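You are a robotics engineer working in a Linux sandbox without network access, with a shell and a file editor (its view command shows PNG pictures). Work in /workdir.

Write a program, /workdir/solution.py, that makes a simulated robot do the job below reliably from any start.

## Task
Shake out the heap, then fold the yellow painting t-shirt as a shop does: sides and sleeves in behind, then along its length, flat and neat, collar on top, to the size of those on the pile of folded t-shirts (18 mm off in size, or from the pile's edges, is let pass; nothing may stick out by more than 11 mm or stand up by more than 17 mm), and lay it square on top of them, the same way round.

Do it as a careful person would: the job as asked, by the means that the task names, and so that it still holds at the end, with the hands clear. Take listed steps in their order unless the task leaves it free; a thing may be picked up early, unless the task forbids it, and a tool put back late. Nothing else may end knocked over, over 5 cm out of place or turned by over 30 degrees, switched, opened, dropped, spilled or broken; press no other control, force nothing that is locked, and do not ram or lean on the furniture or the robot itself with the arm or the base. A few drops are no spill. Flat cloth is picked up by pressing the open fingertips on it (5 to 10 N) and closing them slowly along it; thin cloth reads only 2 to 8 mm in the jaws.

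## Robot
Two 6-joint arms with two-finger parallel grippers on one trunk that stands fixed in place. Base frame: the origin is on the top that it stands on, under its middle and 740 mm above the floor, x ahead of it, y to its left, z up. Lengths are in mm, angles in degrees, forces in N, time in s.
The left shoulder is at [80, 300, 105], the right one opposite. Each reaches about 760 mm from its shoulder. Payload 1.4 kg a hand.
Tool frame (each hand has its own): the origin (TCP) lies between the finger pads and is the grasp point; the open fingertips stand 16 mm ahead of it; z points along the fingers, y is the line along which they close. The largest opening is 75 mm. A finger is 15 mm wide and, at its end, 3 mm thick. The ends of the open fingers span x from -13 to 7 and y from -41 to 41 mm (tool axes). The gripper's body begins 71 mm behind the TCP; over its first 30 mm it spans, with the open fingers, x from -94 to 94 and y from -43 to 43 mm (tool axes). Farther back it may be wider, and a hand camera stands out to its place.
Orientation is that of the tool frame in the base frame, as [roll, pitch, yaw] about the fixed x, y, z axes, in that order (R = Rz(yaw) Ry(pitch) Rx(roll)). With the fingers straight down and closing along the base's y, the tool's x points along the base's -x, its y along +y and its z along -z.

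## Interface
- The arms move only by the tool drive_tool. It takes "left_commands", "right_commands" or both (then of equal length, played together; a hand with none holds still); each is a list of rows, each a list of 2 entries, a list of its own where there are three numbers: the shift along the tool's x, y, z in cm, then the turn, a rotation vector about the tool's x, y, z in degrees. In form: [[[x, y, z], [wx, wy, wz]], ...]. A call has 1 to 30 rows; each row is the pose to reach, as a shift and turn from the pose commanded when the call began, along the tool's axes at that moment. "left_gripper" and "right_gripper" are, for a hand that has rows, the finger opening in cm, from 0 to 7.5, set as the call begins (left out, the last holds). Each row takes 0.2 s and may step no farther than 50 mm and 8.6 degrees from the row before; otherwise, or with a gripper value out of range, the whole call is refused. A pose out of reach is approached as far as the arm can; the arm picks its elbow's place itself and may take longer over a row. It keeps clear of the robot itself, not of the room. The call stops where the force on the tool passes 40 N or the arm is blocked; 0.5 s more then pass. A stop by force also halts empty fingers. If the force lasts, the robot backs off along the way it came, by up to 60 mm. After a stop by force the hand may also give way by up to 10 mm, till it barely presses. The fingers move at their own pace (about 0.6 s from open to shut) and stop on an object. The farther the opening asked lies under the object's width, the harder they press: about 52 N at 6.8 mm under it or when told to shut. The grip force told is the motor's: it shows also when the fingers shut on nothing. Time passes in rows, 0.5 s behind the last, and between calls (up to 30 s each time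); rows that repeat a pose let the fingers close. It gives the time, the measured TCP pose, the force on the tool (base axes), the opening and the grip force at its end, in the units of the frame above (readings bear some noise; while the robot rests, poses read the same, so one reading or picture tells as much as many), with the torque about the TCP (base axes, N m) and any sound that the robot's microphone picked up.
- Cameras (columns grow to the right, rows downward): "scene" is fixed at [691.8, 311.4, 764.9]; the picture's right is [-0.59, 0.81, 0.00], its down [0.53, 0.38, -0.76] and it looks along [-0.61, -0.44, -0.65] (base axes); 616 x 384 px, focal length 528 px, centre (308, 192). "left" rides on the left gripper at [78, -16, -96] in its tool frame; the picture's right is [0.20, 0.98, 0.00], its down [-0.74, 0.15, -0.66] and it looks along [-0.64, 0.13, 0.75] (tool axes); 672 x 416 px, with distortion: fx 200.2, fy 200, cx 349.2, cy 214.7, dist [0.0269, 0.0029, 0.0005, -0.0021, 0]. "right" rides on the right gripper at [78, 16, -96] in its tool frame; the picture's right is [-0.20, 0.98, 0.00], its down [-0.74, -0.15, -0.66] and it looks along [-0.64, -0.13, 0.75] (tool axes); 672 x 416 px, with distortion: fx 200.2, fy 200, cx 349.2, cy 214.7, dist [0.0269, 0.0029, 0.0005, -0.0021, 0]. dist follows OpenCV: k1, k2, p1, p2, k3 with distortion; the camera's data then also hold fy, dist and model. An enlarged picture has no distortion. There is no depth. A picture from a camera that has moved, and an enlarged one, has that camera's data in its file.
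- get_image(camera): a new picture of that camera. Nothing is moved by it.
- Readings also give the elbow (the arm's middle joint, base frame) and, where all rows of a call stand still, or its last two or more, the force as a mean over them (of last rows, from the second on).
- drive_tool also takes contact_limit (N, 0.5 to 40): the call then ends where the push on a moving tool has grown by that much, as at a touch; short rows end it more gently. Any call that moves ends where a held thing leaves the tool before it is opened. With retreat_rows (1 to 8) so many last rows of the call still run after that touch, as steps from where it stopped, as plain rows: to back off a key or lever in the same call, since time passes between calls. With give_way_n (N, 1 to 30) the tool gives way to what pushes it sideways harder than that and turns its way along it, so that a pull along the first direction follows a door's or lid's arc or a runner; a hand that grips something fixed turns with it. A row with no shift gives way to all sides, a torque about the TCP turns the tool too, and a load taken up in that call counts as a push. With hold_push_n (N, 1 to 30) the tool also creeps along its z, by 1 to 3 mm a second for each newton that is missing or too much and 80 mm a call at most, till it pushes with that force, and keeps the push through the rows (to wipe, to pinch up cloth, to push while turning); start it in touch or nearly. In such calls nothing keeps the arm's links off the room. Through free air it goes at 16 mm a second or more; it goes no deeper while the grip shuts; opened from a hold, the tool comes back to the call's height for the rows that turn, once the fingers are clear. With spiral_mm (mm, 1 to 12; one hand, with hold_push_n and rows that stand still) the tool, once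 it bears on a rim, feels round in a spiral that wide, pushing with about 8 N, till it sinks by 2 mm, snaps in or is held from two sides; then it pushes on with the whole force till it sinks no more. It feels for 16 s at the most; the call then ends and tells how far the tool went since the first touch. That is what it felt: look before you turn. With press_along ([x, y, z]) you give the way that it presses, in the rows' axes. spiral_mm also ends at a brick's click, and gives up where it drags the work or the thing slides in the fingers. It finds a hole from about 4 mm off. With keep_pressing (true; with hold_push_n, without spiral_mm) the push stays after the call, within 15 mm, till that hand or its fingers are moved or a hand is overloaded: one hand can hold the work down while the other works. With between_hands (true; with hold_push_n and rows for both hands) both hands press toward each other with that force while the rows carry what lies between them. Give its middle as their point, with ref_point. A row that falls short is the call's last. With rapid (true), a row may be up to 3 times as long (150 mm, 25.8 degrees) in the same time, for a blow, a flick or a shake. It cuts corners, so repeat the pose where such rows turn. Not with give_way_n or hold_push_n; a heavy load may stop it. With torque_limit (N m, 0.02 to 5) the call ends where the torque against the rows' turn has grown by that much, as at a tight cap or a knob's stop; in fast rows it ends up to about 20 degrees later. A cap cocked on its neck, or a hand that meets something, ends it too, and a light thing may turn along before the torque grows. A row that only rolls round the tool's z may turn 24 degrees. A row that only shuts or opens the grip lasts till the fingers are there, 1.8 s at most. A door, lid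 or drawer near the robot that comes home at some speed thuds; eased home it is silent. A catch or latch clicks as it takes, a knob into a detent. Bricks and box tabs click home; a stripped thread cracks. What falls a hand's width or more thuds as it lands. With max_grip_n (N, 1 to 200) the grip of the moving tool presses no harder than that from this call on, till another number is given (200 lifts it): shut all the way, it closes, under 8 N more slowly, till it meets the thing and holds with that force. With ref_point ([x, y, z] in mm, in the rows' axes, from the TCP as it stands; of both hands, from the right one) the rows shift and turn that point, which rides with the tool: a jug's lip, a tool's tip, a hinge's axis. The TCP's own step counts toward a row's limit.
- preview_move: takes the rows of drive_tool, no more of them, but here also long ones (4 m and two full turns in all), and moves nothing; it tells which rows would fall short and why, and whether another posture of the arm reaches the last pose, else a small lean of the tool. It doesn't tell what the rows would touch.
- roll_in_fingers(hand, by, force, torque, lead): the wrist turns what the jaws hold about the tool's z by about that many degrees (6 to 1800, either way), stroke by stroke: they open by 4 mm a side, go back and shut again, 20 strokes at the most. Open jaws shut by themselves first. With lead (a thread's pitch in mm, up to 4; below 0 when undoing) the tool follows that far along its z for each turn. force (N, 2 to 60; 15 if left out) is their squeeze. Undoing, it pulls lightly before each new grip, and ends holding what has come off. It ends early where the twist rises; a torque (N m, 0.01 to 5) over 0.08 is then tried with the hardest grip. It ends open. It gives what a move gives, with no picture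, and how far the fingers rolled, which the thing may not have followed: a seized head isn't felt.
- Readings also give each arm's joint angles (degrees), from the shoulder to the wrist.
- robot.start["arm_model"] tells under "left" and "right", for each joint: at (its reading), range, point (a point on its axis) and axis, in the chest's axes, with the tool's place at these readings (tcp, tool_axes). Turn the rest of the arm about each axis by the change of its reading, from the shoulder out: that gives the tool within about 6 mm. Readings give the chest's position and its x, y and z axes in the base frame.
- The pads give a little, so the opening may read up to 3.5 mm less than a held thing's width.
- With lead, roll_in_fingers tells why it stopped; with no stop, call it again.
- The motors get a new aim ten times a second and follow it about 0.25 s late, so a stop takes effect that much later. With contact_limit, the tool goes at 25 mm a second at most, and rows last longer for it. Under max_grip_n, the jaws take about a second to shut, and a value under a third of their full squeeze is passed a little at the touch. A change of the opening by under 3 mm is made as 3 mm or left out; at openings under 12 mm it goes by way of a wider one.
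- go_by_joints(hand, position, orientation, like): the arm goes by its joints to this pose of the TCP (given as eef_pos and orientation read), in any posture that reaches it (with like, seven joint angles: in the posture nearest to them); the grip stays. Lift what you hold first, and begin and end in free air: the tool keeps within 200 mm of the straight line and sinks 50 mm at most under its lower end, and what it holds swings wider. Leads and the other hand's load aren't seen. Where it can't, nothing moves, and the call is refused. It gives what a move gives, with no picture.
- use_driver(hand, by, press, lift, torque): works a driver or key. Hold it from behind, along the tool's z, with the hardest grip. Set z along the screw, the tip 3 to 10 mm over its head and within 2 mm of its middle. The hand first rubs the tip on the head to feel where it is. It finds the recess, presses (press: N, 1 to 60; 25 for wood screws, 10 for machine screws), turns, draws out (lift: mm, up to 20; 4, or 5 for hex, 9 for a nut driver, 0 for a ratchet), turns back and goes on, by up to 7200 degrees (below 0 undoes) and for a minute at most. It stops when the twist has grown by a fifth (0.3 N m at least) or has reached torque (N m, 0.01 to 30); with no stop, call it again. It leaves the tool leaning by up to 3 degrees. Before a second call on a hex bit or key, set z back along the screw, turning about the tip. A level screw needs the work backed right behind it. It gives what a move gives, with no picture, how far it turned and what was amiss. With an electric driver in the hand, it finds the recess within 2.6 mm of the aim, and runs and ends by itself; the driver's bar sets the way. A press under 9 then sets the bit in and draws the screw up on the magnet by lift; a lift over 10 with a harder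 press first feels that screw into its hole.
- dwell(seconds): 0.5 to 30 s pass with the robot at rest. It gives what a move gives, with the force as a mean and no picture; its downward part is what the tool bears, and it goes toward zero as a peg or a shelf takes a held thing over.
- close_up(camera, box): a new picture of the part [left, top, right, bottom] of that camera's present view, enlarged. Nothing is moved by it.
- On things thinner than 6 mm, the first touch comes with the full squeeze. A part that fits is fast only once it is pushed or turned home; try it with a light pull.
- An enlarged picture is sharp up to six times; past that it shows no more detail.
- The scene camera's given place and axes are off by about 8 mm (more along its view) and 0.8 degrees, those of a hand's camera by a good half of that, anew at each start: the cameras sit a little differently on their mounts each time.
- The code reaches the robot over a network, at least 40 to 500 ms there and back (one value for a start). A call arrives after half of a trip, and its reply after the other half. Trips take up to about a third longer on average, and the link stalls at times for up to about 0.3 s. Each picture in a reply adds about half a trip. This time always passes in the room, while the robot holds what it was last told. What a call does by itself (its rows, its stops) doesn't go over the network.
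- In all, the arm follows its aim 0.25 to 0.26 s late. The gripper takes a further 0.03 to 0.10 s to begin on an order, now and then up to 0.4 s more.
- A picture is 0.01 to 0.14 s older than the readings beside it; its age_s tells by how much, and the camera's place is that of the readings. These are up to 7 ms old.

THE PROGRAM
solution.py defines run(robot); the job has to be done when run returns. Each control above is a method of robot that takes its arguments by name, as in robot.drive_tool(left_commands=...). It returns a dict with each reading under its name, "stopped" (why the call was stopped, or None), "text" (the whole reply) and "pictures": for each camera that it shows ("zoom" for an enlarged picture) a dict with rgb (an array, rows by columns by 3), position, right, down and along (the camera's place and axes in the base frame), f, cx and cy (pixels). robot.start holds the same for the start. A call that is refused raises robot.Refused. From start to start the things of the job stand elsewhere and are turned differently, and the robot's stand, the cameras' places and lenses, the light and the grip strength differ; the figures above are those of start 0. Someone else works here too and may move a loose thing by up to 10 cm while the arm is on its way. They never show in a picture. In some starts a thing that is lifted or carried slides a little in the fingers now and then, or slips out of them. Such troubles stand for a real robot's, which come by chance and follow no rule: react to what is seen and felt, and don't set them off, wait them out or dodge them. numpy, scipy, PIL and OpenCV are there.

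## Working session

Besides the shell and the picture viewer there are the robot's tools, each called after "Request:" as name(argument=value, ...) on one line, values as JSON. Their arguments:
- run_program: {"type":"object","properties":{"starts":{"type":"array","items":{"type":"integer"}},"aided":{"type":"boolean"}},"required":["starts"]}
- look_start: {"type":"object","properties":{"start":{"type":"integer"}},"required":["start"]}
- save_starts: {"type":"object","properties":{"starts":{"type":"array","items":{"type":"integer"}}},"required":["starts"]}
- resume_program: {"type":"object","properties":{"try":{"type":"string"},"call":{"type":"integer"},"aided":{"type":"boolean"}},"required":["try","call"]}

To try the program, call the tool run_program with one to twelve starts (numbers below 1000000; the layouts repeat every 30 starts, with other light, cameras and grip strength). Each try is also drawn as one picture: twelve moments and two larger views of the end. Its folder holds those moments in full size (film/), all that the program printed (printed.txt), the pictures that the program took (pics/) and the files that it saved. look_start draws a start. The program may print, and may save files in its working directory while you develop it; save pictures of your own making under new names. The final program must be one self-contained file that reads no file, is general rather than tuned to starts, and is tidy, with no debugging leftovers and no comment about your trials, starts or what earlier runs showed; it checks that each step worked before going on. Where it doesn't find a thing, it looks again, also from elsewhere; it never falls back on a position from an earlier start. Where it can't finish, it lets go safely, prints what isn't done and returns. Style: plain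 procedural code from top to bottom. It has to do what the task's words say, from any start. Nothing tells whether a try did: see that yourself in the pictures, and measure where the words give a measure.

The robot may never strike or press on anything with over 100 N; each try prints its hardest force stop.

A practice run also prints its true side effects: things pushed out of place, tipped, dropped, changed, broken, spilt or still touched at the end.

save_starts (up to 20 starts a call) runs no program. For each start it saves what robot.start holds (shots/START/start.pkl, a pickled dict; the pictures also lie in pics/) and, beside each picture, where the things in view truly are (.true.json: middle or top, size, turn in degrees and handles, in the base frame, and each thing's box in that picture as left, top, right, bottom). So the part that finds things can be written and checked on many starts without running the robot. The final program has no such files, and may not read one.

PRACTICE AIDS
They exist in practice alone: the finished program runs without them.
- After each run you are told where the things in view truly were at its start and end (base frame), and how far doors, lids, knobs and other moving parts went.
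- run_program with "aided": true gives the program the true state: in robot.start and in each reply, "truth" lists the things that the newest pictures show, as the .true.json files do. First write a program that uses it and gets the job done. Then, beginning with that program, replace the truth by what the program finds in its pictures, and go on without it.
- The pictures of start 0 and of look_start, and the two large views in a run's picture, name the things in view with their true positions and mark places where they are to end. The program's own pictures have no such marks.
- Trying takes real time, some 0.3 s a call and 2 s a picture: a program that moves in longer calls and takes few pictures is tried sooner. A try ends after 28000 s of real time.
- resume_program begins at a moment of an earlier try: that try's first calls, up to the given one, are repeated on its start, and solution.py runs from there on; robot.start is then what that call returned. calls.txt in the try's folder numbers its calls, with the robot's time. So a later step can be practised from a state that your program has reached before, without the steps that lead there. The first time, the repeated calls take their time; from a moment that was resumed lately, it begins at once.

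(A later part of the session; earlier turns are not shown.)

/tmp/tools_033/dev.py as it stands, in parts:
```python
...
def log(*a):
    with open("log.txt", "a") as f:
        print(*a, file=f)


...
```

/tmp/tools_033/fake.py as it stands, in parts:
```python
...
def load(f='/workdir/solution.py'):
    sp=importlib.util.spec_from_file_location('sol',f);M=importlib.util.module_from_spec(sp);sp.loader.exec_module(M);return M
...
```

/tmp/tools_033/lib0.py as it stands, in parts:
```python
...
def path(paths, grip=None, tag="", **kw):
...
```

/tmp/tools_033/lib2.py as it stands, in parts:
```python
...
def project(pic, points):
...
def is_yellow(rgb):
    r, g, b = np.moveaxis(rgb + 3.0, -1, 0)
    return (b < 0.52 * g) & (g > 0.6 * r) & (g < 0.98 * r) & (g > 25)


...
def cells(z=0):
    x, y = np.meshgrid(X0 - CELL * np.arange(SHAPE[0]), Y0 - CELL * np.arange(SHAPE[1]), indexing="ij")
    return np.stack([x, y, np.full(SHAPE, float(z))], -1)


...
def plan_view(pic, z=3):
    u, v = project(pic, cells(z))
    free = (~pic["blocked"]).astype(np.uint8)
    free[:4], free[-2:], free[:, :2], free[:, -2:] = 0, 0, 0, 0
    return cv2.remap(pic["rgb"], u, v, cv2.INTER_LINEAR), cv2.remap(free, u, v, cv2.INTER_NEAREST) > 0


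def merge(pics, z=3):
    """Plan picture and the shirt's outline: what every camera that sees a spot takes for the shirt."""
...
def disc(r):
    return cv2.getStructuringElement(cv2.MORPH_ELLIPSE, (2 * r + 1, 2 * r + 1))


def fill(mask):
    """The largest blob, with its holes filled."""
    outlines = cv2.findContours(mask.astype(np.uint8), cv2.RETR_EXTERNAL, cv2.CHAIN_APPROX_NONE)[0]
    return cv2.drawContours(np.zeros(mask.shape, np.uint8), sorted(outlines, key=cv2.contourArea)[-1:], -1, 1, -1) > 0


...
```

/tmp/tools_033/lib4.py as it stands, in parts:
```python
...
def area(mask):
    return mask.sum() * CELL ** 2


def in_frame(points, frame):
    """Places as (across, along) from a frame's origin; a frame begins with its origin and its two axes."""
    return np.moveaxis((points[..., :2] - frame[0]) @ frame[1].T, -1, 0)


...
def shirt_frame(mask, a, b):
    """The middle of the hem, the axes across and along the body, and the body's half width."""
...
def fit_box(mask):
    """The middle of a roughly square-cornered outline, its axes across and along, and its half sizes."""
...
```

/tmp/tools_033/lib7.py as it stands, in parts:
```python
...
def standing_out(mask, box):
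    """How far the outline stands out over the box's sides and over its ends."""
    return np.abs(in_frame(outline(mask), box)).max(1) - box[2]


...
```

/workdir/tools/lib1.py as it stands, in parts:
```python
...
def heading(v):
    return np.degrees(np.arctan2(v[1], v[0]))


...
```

View /workdir/view/a.png

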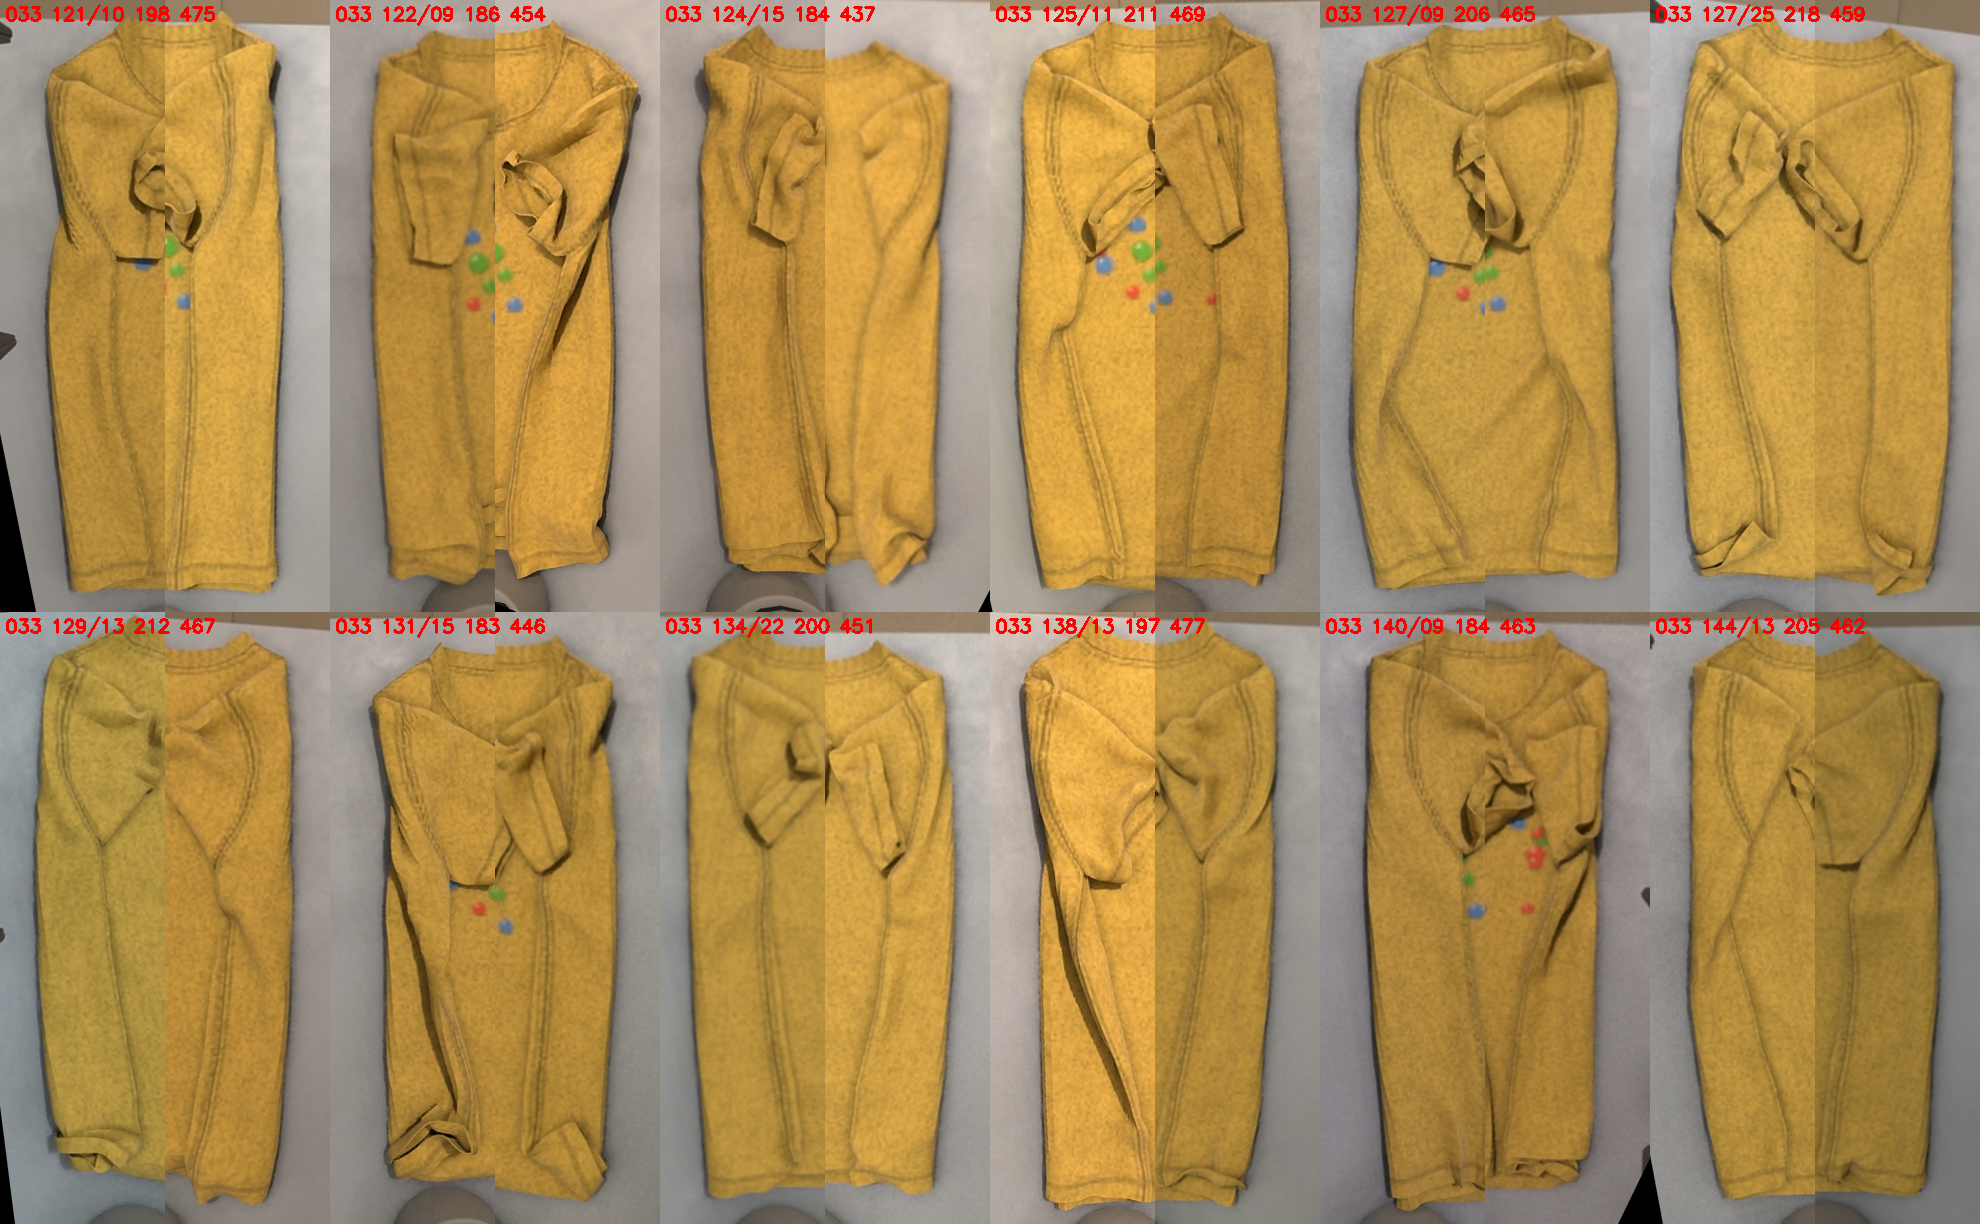

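```bash
cd /workdir; W=270 C=7 python3 tools/seq.py 033 141; grep -E "^(VIEW|grips|shift|half|paint|flaws)" runs/033_start141/log.txt | cut -c1-150 | tail -62
```

```text
half 167 out 0
VIEW 5 corners area 0.47 t 73.9
grips 0.37 {'left': ([295, 198], -60), 'right': ([241, -13], 46)}
half 137 out 0
VIEW 6 corners area 0.54 t 104.0
grips 0.28 {'left': ([250, 181], -33), 'right': ([500, 125], 134)}
half 166 in -15
VIEW 7 in area 0.72 t 137.5
grips 0.78 {'left': ([405, 151], -110), 'right': ([503, -45], 120)}
half 132 in -15
VIEW 8 in area 0.81 t 172.0
paint 876.0
grips 0 {'left': ([170, 106], -58), 'right': ([507, 133], 134)}
half 183 out -78
VIEW 9 side area 0.76 t 201.2
grips 1 {'left': ([241, 127], -47), 'right': ([476, 127], 136)}
half 137 in -15
VIEW 10 in area 0.71 t 234.1
shift [464. -82.] [-47. -61.]
VIEW 11 in area 0.72 t 250.5
shift [402. -24.] [-55.   0.]
VIEW 12 in area 0.68 t 265.6
grips 0.35 {'left': ([460, 67], -111), 'right': ([529, -109], 155)}
half 160 in -15
VIEW 13 in area 0.75 t 298.9
paint 688.0
grips 0 {'left': ([124, 119], -45), 'right': ([404, 112], 140)}
half 178 out -73
VIEW 14 side area 0.68 t 329.1
grips 1 {'left': ([225, 56], -27), 'right': ([497, 80], 131)}
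half 164 in -15
VIEW 15 in area 0.82 t 362.1
paint 0.0
flaws [101 119 164 192] [146  18] x0 160 515 3.9 -67 [ 6.  -1.1  1.1  0.  -7.9  3.5  6.7]
grips 0 {'left': ([518, 16], 58), 'right': ([141, -159], 46)}
half 251 out -34
VIEW 16 top area 0.46 t 390.6
grips 0.6 {'left': ([298, 79], -45), 'right': ([335, -133], 31)}
half 133 in -15
VIEW 17 in area 0.75 t 420.7
paint 0.0
flaws [145 152 176 187] [95 21] x0 145 418 0.5 -8 [2.3 0.1 1.1 0.  0.7 0.5 0.8]
grips 0 {'left': ([506, 140], -118), 'right': ([380, -249], 111)}
half 251 out -34
VIEW 18 top area 0.50 t 446.3
grips 0.6 {'left': ([254, 66], -35), 'right': ([314, -148], 35)}
half 134 in -15
VIEW 19 in area 0.83 t 476.4
paint 0.0
flaws [155 168 189 198] [71 21] x0 127 434 0.9 -5 [1.6 1.4 1.1 0.  0.9 0.8 0.5]
grips 0 {'left': ([503, 149], -109), 'right': ([356, -242], 100)}
half 254 out -37
VIEW 20 top area 0.52 t 502.3
grips 0.6 {'left': ([265, -10], 24), 'right': ([391, -262], 24)}
half 168 in -15
VIEW 21 in area 0.90 t 531.6
grips 0.71 {'left': ([484, 134], -108), 'right': ([524, -123], 139)}
half 169 in -15
VIEW 22 in area 0.81 t 564.6
paint 956.0
grips 0 {'left': ([132, 119], -57), 'right': ([462, 64], 132)}
half 182 out -77
```

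View /workdir/view/a.png

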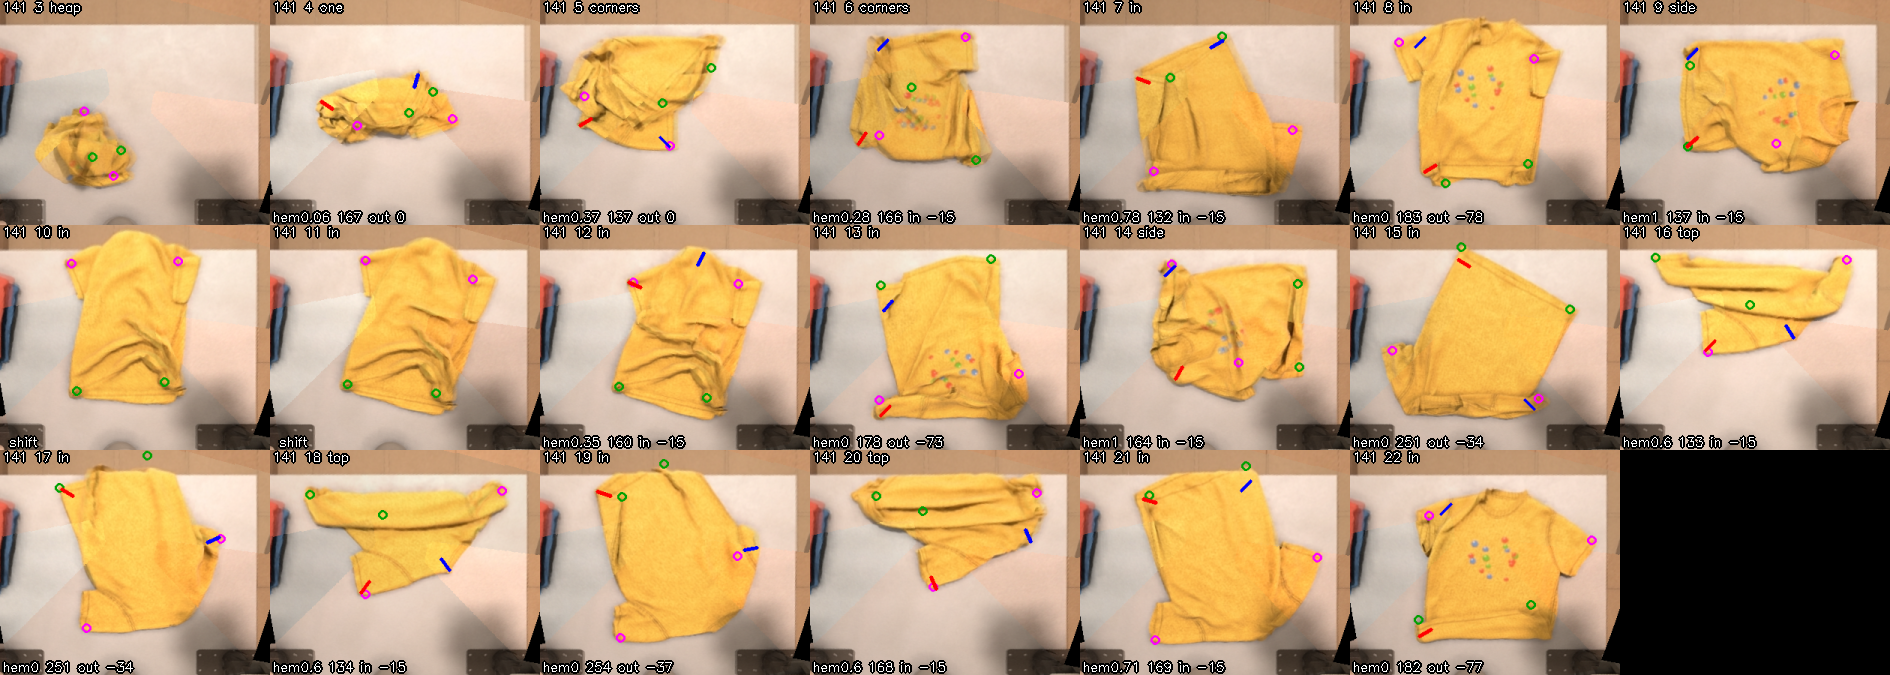

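```bash
cd /workdir; cat > /tmp/h1.py <<'E'
import sys,glob,cv2,numpy as np,pickle,os
sys.path.insert(0,'/workdir/tools');import fake
os.chdir('/tmp/f_start0');M=fake.load();rows=[]
for f in sorted(glob.glob('/workdir/runs/0[23]*_start*/[0-9][0-9]_in.pkl')):
    try: pics,truth,held=pickle.load(open(f,'rb'))
    except Exception: continue
    t=[x for x in truth or [] if 'yellow' in x['name']]
    if not t or len(held)!=2: continue
    oc=np.array(t[0]['own_corners'])[:,:2]
    hem=oc[:2,0].max()<300 and oc[2:,0].min()>330 and abs(oc[0,1]-oc[1,1])>180
    rgb,mask=M.merge(pics,3)
    try: fr=M.shirt_frame(mask,held['left'],held['right'])
    except Exception: fr=None
    if not fr: rows.append((f[14:32],hem,None));continue
    u,v=M.in_frame(M.cells(),fr)
    halves=[np.ptp(u[mask&(np.abs(v-at)<5)])/2 if (mask&(np.abs(v-at)<5)).any() else 0 for at in (30,60,120,180,220,300,350,400)]
    rows.append((f[14:32],hem,np.r_[fr[2],v[mask].max(),M.heading(fr[1][1]),halves,M.area(mask)/1750,np.linalg.norm(held['left']-held['right'])/2]))
pickle.dump(rows,open('/tmp/h1.pkl','wb'))
print(len(rows),sum(r[1] for r in rows))
for hem in (True,False):
    print('HEM',hem)
    for n,h,x in rows:
        if h==hem:
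            ok=x is not None and 145<x[0]<182 and x[1]>340
            if (hem and (not ok or min(x[4:8])<155 or max(x[4:8])>182 or abs(x[2])>12)) or (not hem and ok): print(n,ok,x is not None and np.int32(x).tolist())
E
python3 /tmp/h1.py
```

```text
211 170
HEM True
021_start25/07_in. True [155, 413, 0, 158, 157, 157, 155, 152, 186, 192, 28, 74, 144]
021_start26/06_in. True [160, 433, -11, 139, 147, 162, 165, 164, 210, 185, 136, 81, 150]
021_start26/08_in. True [173, 432, -6, 164, 172, 172, 170, 189, 249, 224, 119, 88, 159]
021_start27/08_in. True [154, 362, 32, 89, 110, 155, 168, 171, 163, 67, 0, 61, 173]
021_start31/09_in. True [153, 437, -6, 143, 145, 151, 156, 174, 208, 189, 138, 79, 129]
021_start32/04_in. True [157, 456, -11, 148, 153, 157, 160, 165, 199, 215, 167, 84, 126]
021_start45/05_in. True [155, 432, -4, 169, 150, 153, 160, 158, 170, 186, 124, 75, 134]
021_start52/08_in. True [153, 427, -6, 147, 156, 150, 158, 160, 188, 191, 120, 76, 127]
021_start52/10_in. True [173, 409, -8, 148, 169, 172, 174, 187, 219, 168, 69, 80, 159]
023_start35/05_in. True [178, 432, -5, 167, 172, 182, 181, 180, 206, 229, 205, 90, 171]
023_start35/09_in. True [157, 473, 0, 149, 151, 153, 163, 161, 169, 198, 154, 81, 130]
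023_start38/17_in. False [141, 451, 3, 156, 148, 142, 139, 137, 173, 157, 120, 71, 148]
023_start44/10_in. True [145, 464, -1, 127, 130, 145, 152, 160, 173, 187, 167, 78, 136]
023_start46/10_in. True [156, 451, 1, 157, 153, 156, 159, 158, 198, 213, 172, 83, 156]
025_start47/09_in. False [143, 431, -16, 130, 139, 140, 142, 162, 192, 177, 134, 73, 113]
025_start49/11_in. True [149, 418, 4, 138, 145, 147, 154, 157, 188, 179, 88, 72, 128]
025_start50/10_in. True [159, 412, -2, 154, 150, 160, 160, 168, 192, 180, 89, 76, 138]
025_start51/09_in. True [154, 409, 0, 161, 152, 150, 155, 160, 210, 154, 22, 72, 134]
025_start53/09_in. True [162, 412, -7, 155, 154, 163, 166, 177, 211, 172, 56, 75, 136]
025_start54/06_in. False [142, 447, -12, 129, 148, 137, 144, 151, 183, 184, 104, 71, 117]
025_start54/10_in. False [138, 427, -7, 142, 138, 139, 138, 142, 192, 173, 73, 69, 124]
025_start55/08_in. True [160, 437, 25, 105, 127, 166, 166, 185, 204, 172, 105, 77, 164]
025_start55/14_in. True [156, 409, 1, 158, 157, 153, 156, 177, 206, 168, 64, 74, 136]
025_start57/09_in. True [154, 399, -8, 153, 155, 154, 148, 162, 198, 142, 34, 70, 144]
025_start58/10_in. True [151, 407, -4, 134, 138, 143, 160, 176, 201, 159, 84, 71, 120]
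025_start59/05_in. True [160, 467, 2, 150, 153, 158, 166, 166, 225, 235, 191, 92, 131]
025_start59/10_in. True [158, 424, -2, 147, 155, 152, 162, 188, 223, 194, 105, 79, 133]
031_start65/08_in. True [145, 480, 10, 112, 133, 147, 152, 149, 179, 197, 183, 80, 96]
031_start65/14_in. True [152, 448, 2, 144, 145, 150, 158, 160, 183, 196, 162, 80, 112]
031_start69/08_in. True [150, 419, -10, 139, 147, 148, 156, 165, 192, 170, 92, 72, 126]
031_start75/07_in. True [169, 441, 14, 148, 159, 171, 175, 174, 247, 240, 153, 89, 177]
031_start82/12_in. True [151, 341, -10, 150, 159, 148, 144, 159, 105, 0, 0, 55, 168]
031_start83/11_in. True [181, 377, 0, 166, 171, 174, 180, 214, 219, 109, 0, 75, 164]
031_start86/07_in. True [155, 458, -2, 144, 153, 156, 158, 159, 194, 210, 155, 82, 136]
031_start86/09_in. True [151, 424, -1, 138, 146, 148, 152, 161, 191, 183, 106, 74, 126]
031_start87/15_in. True [170, 418, -2, 162, 163, 167, 169, 198, 240, 204, 93, 84, 143]
032_start106/10_in True [155, 426, 3, 165, 165, 157, 152, 150, 144, 141, 100, 70, 140]
032_start106/12_in True [148, 441, 5, 147, 150, 147, 150, 147, 185, 184, 109, 74, 146]
032_start112/09_in True [152, 396, -2, 154, 151, 147, 154, 177, 203, 146, 4, 70, 127]
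032_start112/24_in True [155, 437, 7, 160, 158, 155, 155, 154, 167, 178, 136, 76, 128]
032_start117/08_in False [141, 387, -8, 145, 137, 138, 136, 163, 189, 127, 0, 64, 118]
032_start60/08_in. True [145, 420, 3, 145, 147, 144, 146, 149, 171, 175, 114, 70, 140]
032_start60/10_in. True [160, 413, 14, 146, 153, 159, 162, 167, 230, 201, 78, 80, 129]
032_start60/18_in. True [155, 439, 4, 150, 153, 157, 153, 153, 170, 180, 145, 76, 141]
032_start61/08_in. True [145, 406, -4, 138, 140, 143, 147, 155, 178, 167, 64, 68, 118]
032_start62/07_in. True [155, 425, 0, 159, 156, 154, 155, 162, 189, 178, 100, 75, 139]
032_start63/21_in. True [152, 426, -8, 145, 148, 148, 159, 162, 184, 179, 125, 75, 129]
032_start64/09_in. True [148, 410, 6, 160, 156, 151, 144, 143, 147, 141, 90, 65, 163]
032_start66/07_in. True [174, 404, -9, 149, 163, 164, 194, 213, 228, 166, 52, 80, 145]
032_start67/18_in. True [170, 467, 17, 123, 156, 172, 178, 175, 204, 223, 190, 90, 164]
032_start98/08_in. False [133, 424, 2, 134, 133, 133, 130, 150, 172, 128, 93, 64, 145]
032_start98/09_in. False [135, 421, -2, 140, 133, 132, 130, 159, 179, 141, 91, 66, 145]
032_start98/15_in. True [148, 401, -1, 137, 139, 148, 150, 165, 167, 161, 61, 68, 125]
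033_start121/05_in True [175, 403, 2, 172, 170, 169, 167, 216, 249, 161, 60, 82, 134]
033_start124/10_in True [146, 424, -8, 138, 138, 148, 151, 152, 165, 179, 97, 70, 124]
033_start125/06_in True [170, 463, 15, 152, 168, 175, 172, 171, 207, 198, 168, 89, 159]
033_start134/10_in True [145, 409, 12, 142, 150, 144, 142, 163, 172, 131, 63, 66, 126]
033_start134/12_in True [153, 447, -1, 145, 150, 155, 155, 153, 158, 164, 154, 74, 113]
033_start141/08_in True [159, 425, -3, 150, 152, 160, 162, 164, 205, 215, 119, 80, 111]
033_start141/10_in False [140, 445, -8, 143, 146, 142, 139, 135, 156, 170, 127, 70, 113]
033_start141/11_in False [144, 443, -20, 141, 148, 144, 146, 144, 166, 166, 128, 72, 113]
033_start141/12_in True [148, 428, -17, 149, 147, 144, 144, 147, 165, 137, 107, 67, 113]
033_start141/22_in True [180, 399, -13, 158, 171, 175, 179, 212, 229, 158, 7, 80, 145]
033_start144/08_in True [160, 387, 1, 144, 150, 157, 165, 179, 195, 133, 0, 70, 135]
HEM False
031_start82/07_in. True [159, 417, 5, 119, 128, 158, 171, 188, 107, 86, 25, 60, 104]
031_start82/10_in. True [173, 382, 5, 181, 167, 162, 180, 206, 181, 102, 0, 71, 152]
032_start106/08_in True [153, 384, 2, 154, 158, 155, 152, 148, 141, 105, 0, 60, 149]
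032_start116/06_in True [162, 441, 3, 171, 172, 165, 158, 156, 141, 118, 88, 70, 149]
032_start116/08_in True [145, 391, -3, 158, 150, 145, 147, 143, 122, 94, 0, 57, 132]
032_start116/10_in True [161, 430, 0, 161, 160, 159, 163, 162, 129, 123, 93, 70, 146]
032_start116/12_in True [167, 427, -2, 172, 171, 171, 166, 162, 147, 125, 100, 72, 166]
032_start116/14_in True [156, 419, -2, 172, 173, 161, 150, 141, 121, 101, 69, 64, 163]
032_start116/17_in True [152, 405, -2, 154, 158, 157, 148, 143, 125, 110, 51, 62, 131]
032_start116/20_in True [146, 423, 1, 143, 145, 150, 147, 143, 127, 112, 95, 63, 119]
032_start98/10_in. True [149, 395, 7, 136, 138, 149, 155, 161, 162, 150, 0, 67, 121]
033_start127/20_in True [151, 436, 8, 129, 139, 150, 158, 157, 194, 213, 188, 78, 114]
033_start141/13_in True [165, 413, 13, 161, 202, 164, 153, 152, 159, 161, 103, 75, 139]
033_start141/15_in True [153, 514, -66, 96, 101, 119, 164, 192, 235, 180, 131, 81, 144]
033_start141/17_in True [161, 418, -7, 136, 145, 152, 176, 187, 168, 155, 112, 74, 112]
033_start141/19_in True [174, 433, -5, 140, 155, 168, 189, 198, 197, 169, 132, 83, 114]
033_start144/06_in True [153, 372, 1, 158, 163, 158, 148, 144, 121, 68, 0, 57, 140]
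```

```bash
cd /workdir; python3 - <<'E'
import pickle,numpy as np
rows=pickle.load(open('/tmp/h1.pkl','rb'))
for lo,pt in ((145,999),(145,28),(136,28),(130,28)):
    c=np.zeros((2,2),int)
    for n,h,x in rows:
        ok=x is not None and lo<x[0]<182 and x[1]>340 and np.ptp(x[4:7])<pt
        c[int(h),int(ok)]+=1
    print(lo,pt,c.tolist())
E
cat > /tmp/ln.py <<'E'
import sys,glob,cv2,numpy as np,pickle
sys.path.insert(0,'/workdir/tools');import fake
M=fake.load();ims=[]
for f in sorted(glob.glob('/workdir/runs/0[23]*_start*/*_st_length.pkl')):
    try: zs,bx,z,pics=pickle.load(open(f,'rb'))
    except Exception: continue
    rgb,mask=M.merge(pics,15);c,ax,hf=M.fit_box(mask)
    if np.abs(2*hf-[205,240]).max()>32: continue
    res=[];row=[]
    for src in (pics,zs):
      r=[]
      for p,s in zip(src,(1,-1)):
        im,free=M.plan_view(p,15) if src is pics else (None,None)
        u,v=np.meshgrid(np.arange(0,150,1.),np.arange(130,-130,-1.))
        P=np.concatenate([c+s*u[...,None]*ax[0]+v[...,None]*ax[1],15+0*u[...,None]],-1)
        a=cv2.remap(p['rgb'],*M.project(p,P),cv2.INTER_LINEAR)
        y=M.fill(cv2.morphologyEx(np.uint8(M.is_yellow(a.astype(float))),cv2.MORPH_CLOSE,M.disc(5)))
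        dark=cv2.morphologyEx(np.log(a[...,0]+np.float32(10)),cv2.MORPH_BLACKHAT,np.ones((1,11),np.uint8))
        edge=y.sum(1)[:,None]-u
        hit=(dark>(0.25 if src is zs else 0.15))&(edge>22)&(edge<75)&(np.abs(v)<95)
        r.append(int(hit.any(1).sum()))
        if src is zs: b=a[...,::-1].copy();b[hit]=(255,0,0);row.append(b[:,::-s])
      res.append(r)
    print(f[14:32],res)
    im=np.hstack(row);cv2.putText(im,f[14:17]+' '+f[23:29]+str(res),(2,12),0,.4,(0,0,255),1);ims.append(im)
ims+=[0*ims[0]]*(-len(ims)%7)
cv2.imwrite('/workdir/view/a.png',np.vstack([np.hstack(ims[i:i+7]) for i in range(0,len(ims),7)]))
E
python3 /tmp/ln.py | wc -l
```

```text
145 999 [[24, 17], [9, 161]]
145 28 [[29, 12], [12, 158]]
136 28 [[24, 17], [5, 165]]
130 28 [[22, 19], [3, 167]]
45
```

View /workdir/view/a.png

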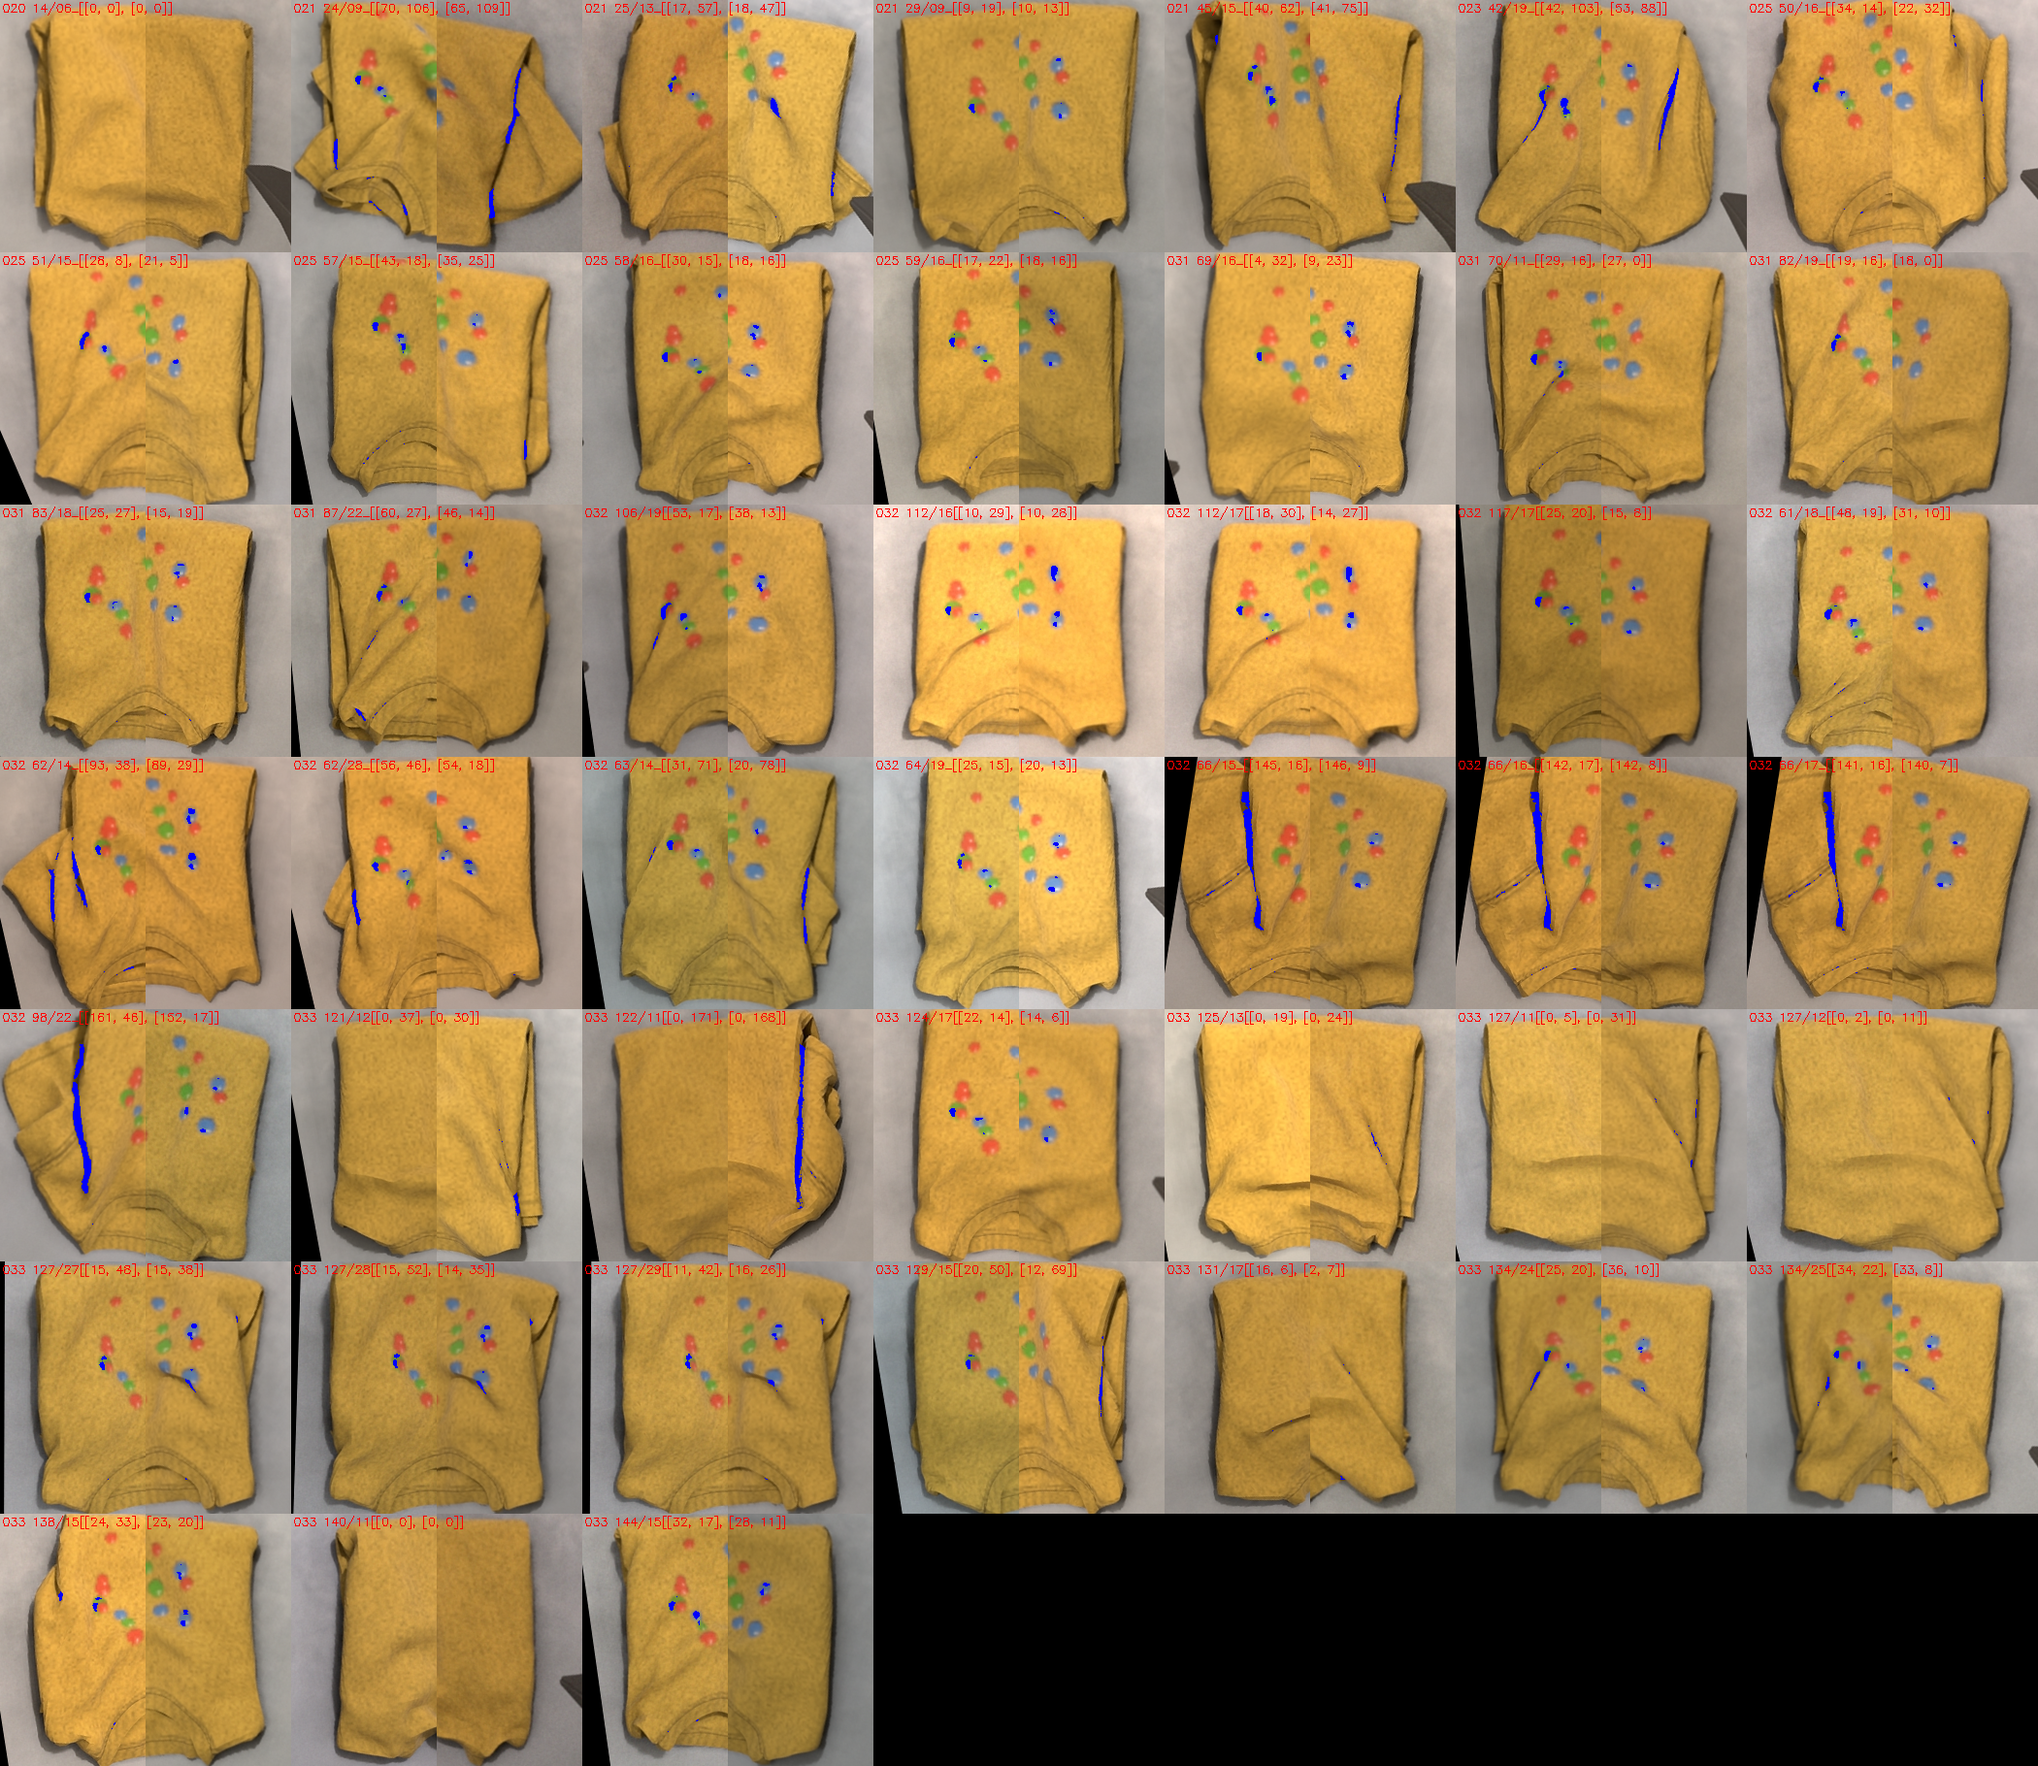

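```bash
cd /workdir; cat > /tmp/ln2.py <<'E'
import sys,glob,cv2,numpy as np,pickle
sys.path.insert(0,'/workdir/tools');import fake
M=fake.load()
def loose(rgb,mask,box,th):
    dark=cv2.morphologyEx(np.log(rgb[...,:2]+np.float32(10)),cv2.MORPH_BLACKHAT,np.ones((1,7),np.uint8)).min(-1)
    u,v=M.in_frame(M.cells(),box)
    inner=cv2.erode(np.uint8(mask),np.ones((1,23),np.uint8))>0
    line=(dark>th)&inner&(np.abs(v)<95)
    return max(2*(line&(s*u>35)).any(1).sum() for s in (1,-1))
for f in sorted(glob.glob('/workdir/runs/0[23]*_start*/*_st_length.pkl')):
    try: zs,bx,z,pics=pickle.load(open(f,'rb'))
    except Exception: continue
    rgb,mask=M.merge(pics,15);box=M.fit_box(mask)
    if np.abs(2*box[2]-[205,240]).max()>32: continue
    print(f[14:17],f[23:29],[int(loose(rgb,mask,box,t)) for t in (.08,.11,.14,.18)],M.standing_out(mask,box).round(),np.int32(2*box[2]))
E
python3 /tmp/ln2.py
cat > /tmp/lv2.py <<'E'
import sys,glob,cv2,numpy as np,pickle
sys.path.insert(0,'/workdir/tools');import fake
M=fake.load();ims=[]
for f in sorted(glob.glob('/workdir/runs/%s_*/*_level.pkl'%sys.argv[1])):
    whole,pic,truth,pile=pickle.load(open(f,'rb'))
    c,ax,hf=pile
    t=[x for x in truth if 'yellow' in x['name']][0]
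    a,z=np.meshgrid(np.arange(-170,170,.5),np.arange(125,-30,-.5))
    P=np.concatenate([c-hf[0]*ax[0]+a[...,None]*ax[1],z[...,None]],-1)
    im=cv2.remap(pic['rgb'],*M.project(pic,P),cv2.INTER_LINEAR)
    r,g,b=np.moveaxis(cv2.blur(im,(3,3))+3.,-1,0)
    o=np.dstack([np.clip((b/g-.3)*600,0,255),np.clip((g/r-.4)*400,0,255),r]).astype(np.uint8)
    y=M.is_yellow(cv2.blur(im,(3,3))+0.);rd=(g<.62*r)&(b>.6*g)&(r>35);bl=(b>1.35*r)&(b>25)
    m=im[...,::-1].copy();m[y]=(0,255,255);m[rd]=(0,0,255);m[bl]=(255,0,0)
    ims.append(np.hstack([im[...,::-1],m,cv2.applyColorMap(o[...,0],cv2.COLORMAP_JET)]))
cv2.imwrite('/workdir/view/a.png',cv2.resize(np.vstack(ims),None,fx=.55,fy=.55,interpolation=cv2.INTER_AREA))
E
python3 /tmp/lv2.py 033
```

```text
020 14/06_ [0, 0, 0, 0] [7. 4.] [215 229]
021 24/09_ [116, 104, 88, 68] [32.  4.] [233 221]
021 25/13_ [60, 44, 28, 14] [12.  5.] [208 217]
021 29/09_ [10, 2, 0, 0] [ 9. 10.] [222 231]
021 45/15_ [24, 14, 6, 0] [10.  7.] [216 231]
023 42/19_ [102, 76, 60, 40] [18.  8.] [212 241]
025 50/16_ [66, 36, 10, 6] [9. 7.] [224 241]
025 51/15_ [10, 0, 0, 0] [6. 7.] [219 233]
025 57/15_ [28, 16, 2, 0] [6. 5.] [206 223]
025 58/16_ [10, 8, 8, 6] [11.  8.] [183 233]
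025 59/16_ [6, 2, 0, 0] [1. 6.] [200 230]
031 69/16_ [18, 6, 0, 0] [8. 6.] [210 243]
031 70/11_ [38, 10, 6, 4] [8. 6.] [214 230]
031 82/19_ [18, 2, 2, 0] [9. 6.] [234 231]
031 83/18_ [14, 4, 2, 2] [9. 4.] [202 225]
031 87/22_ [26, 16, 16, 8] [8. 8.] [212 223]
032 106/19 [44, 24, 12, 8] [ 2. 10.] [197 229]
032 112/16 [14, 6, 0, 0] [11.  4.] [197 216]
032 112/17 [44, 20, 4, 0] [13.  3.] [192 216]
032 117/17 [2, 0, 0, 0] [9. 6.] [202 235]
032 61/18_ [48, 30, 16, 12] [8. 4.] [190 237]
032 62/14_ [80, 52, 40, 28] [32.  6.] [207 234]
032 62/28_ [22, 4, 0, 0] [9. 5.] [185 243]
032 63/14_ [40, 26, 16, 0] [9. 6.] [200 241]
032 64/19_ [20, 10, 8, 0] [3. 6.] [186 238]
032 66/15_ [168, 144, 112, 76] [18.  8.] [227 249]
032 66/16_ [164, 130, 100, 68] [18.  9.] [227 250]
032 66/17_ [176, 136, 108, 70] [17.  9.] [228 250]
032 98/22_ [164, 146, 134, 84] [23.  9.] [213 243]
033 121/12 [34, 10, 6, 2] [10.  2.] [210 233]
033 122/11 [172, 166, 154, 132] [7. 4.] [205 238]
033 124/17 [8, 0, 0, 0] [3. 4.] [194 241]
033 125/13 [10, 0, 0, 0] [10.  6.] [214 228]
033 127/11 [12, 0, 0, 0] [5. 4.] [223 229]
033 127/12 [24, 0, 0, 0] [7. 6.] [218 233]
033 127/27 [30, 6, 2, 0] [13.  7.] [210 244]
033 127/28 [24, 4, 4, 0] [6. 4.] [207 245]
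033 127/29 [20, 8, 0, 0] [5. 4.] [207 245]
033 129/15 [40, 22, 14, 2] [4. 6.] [218 247]
033 131/17 [16, 4, 0, 0] [10.  3.] [190 227]
033 134/24 [6, 0, 0, 0] [7. 3.] [202 223]
033 134/25 [6, 0, 0, 0] [10.  3.] [196 225]
033 138/15 [20, 8, 6, 2] [8. 5.] [224 242]
033 140/11 [0, 0, 0, 0] [ 5. 11.] [190 231]
033 144/15 [18, 4, 0, 0] [11.  5.] [212 234]
```

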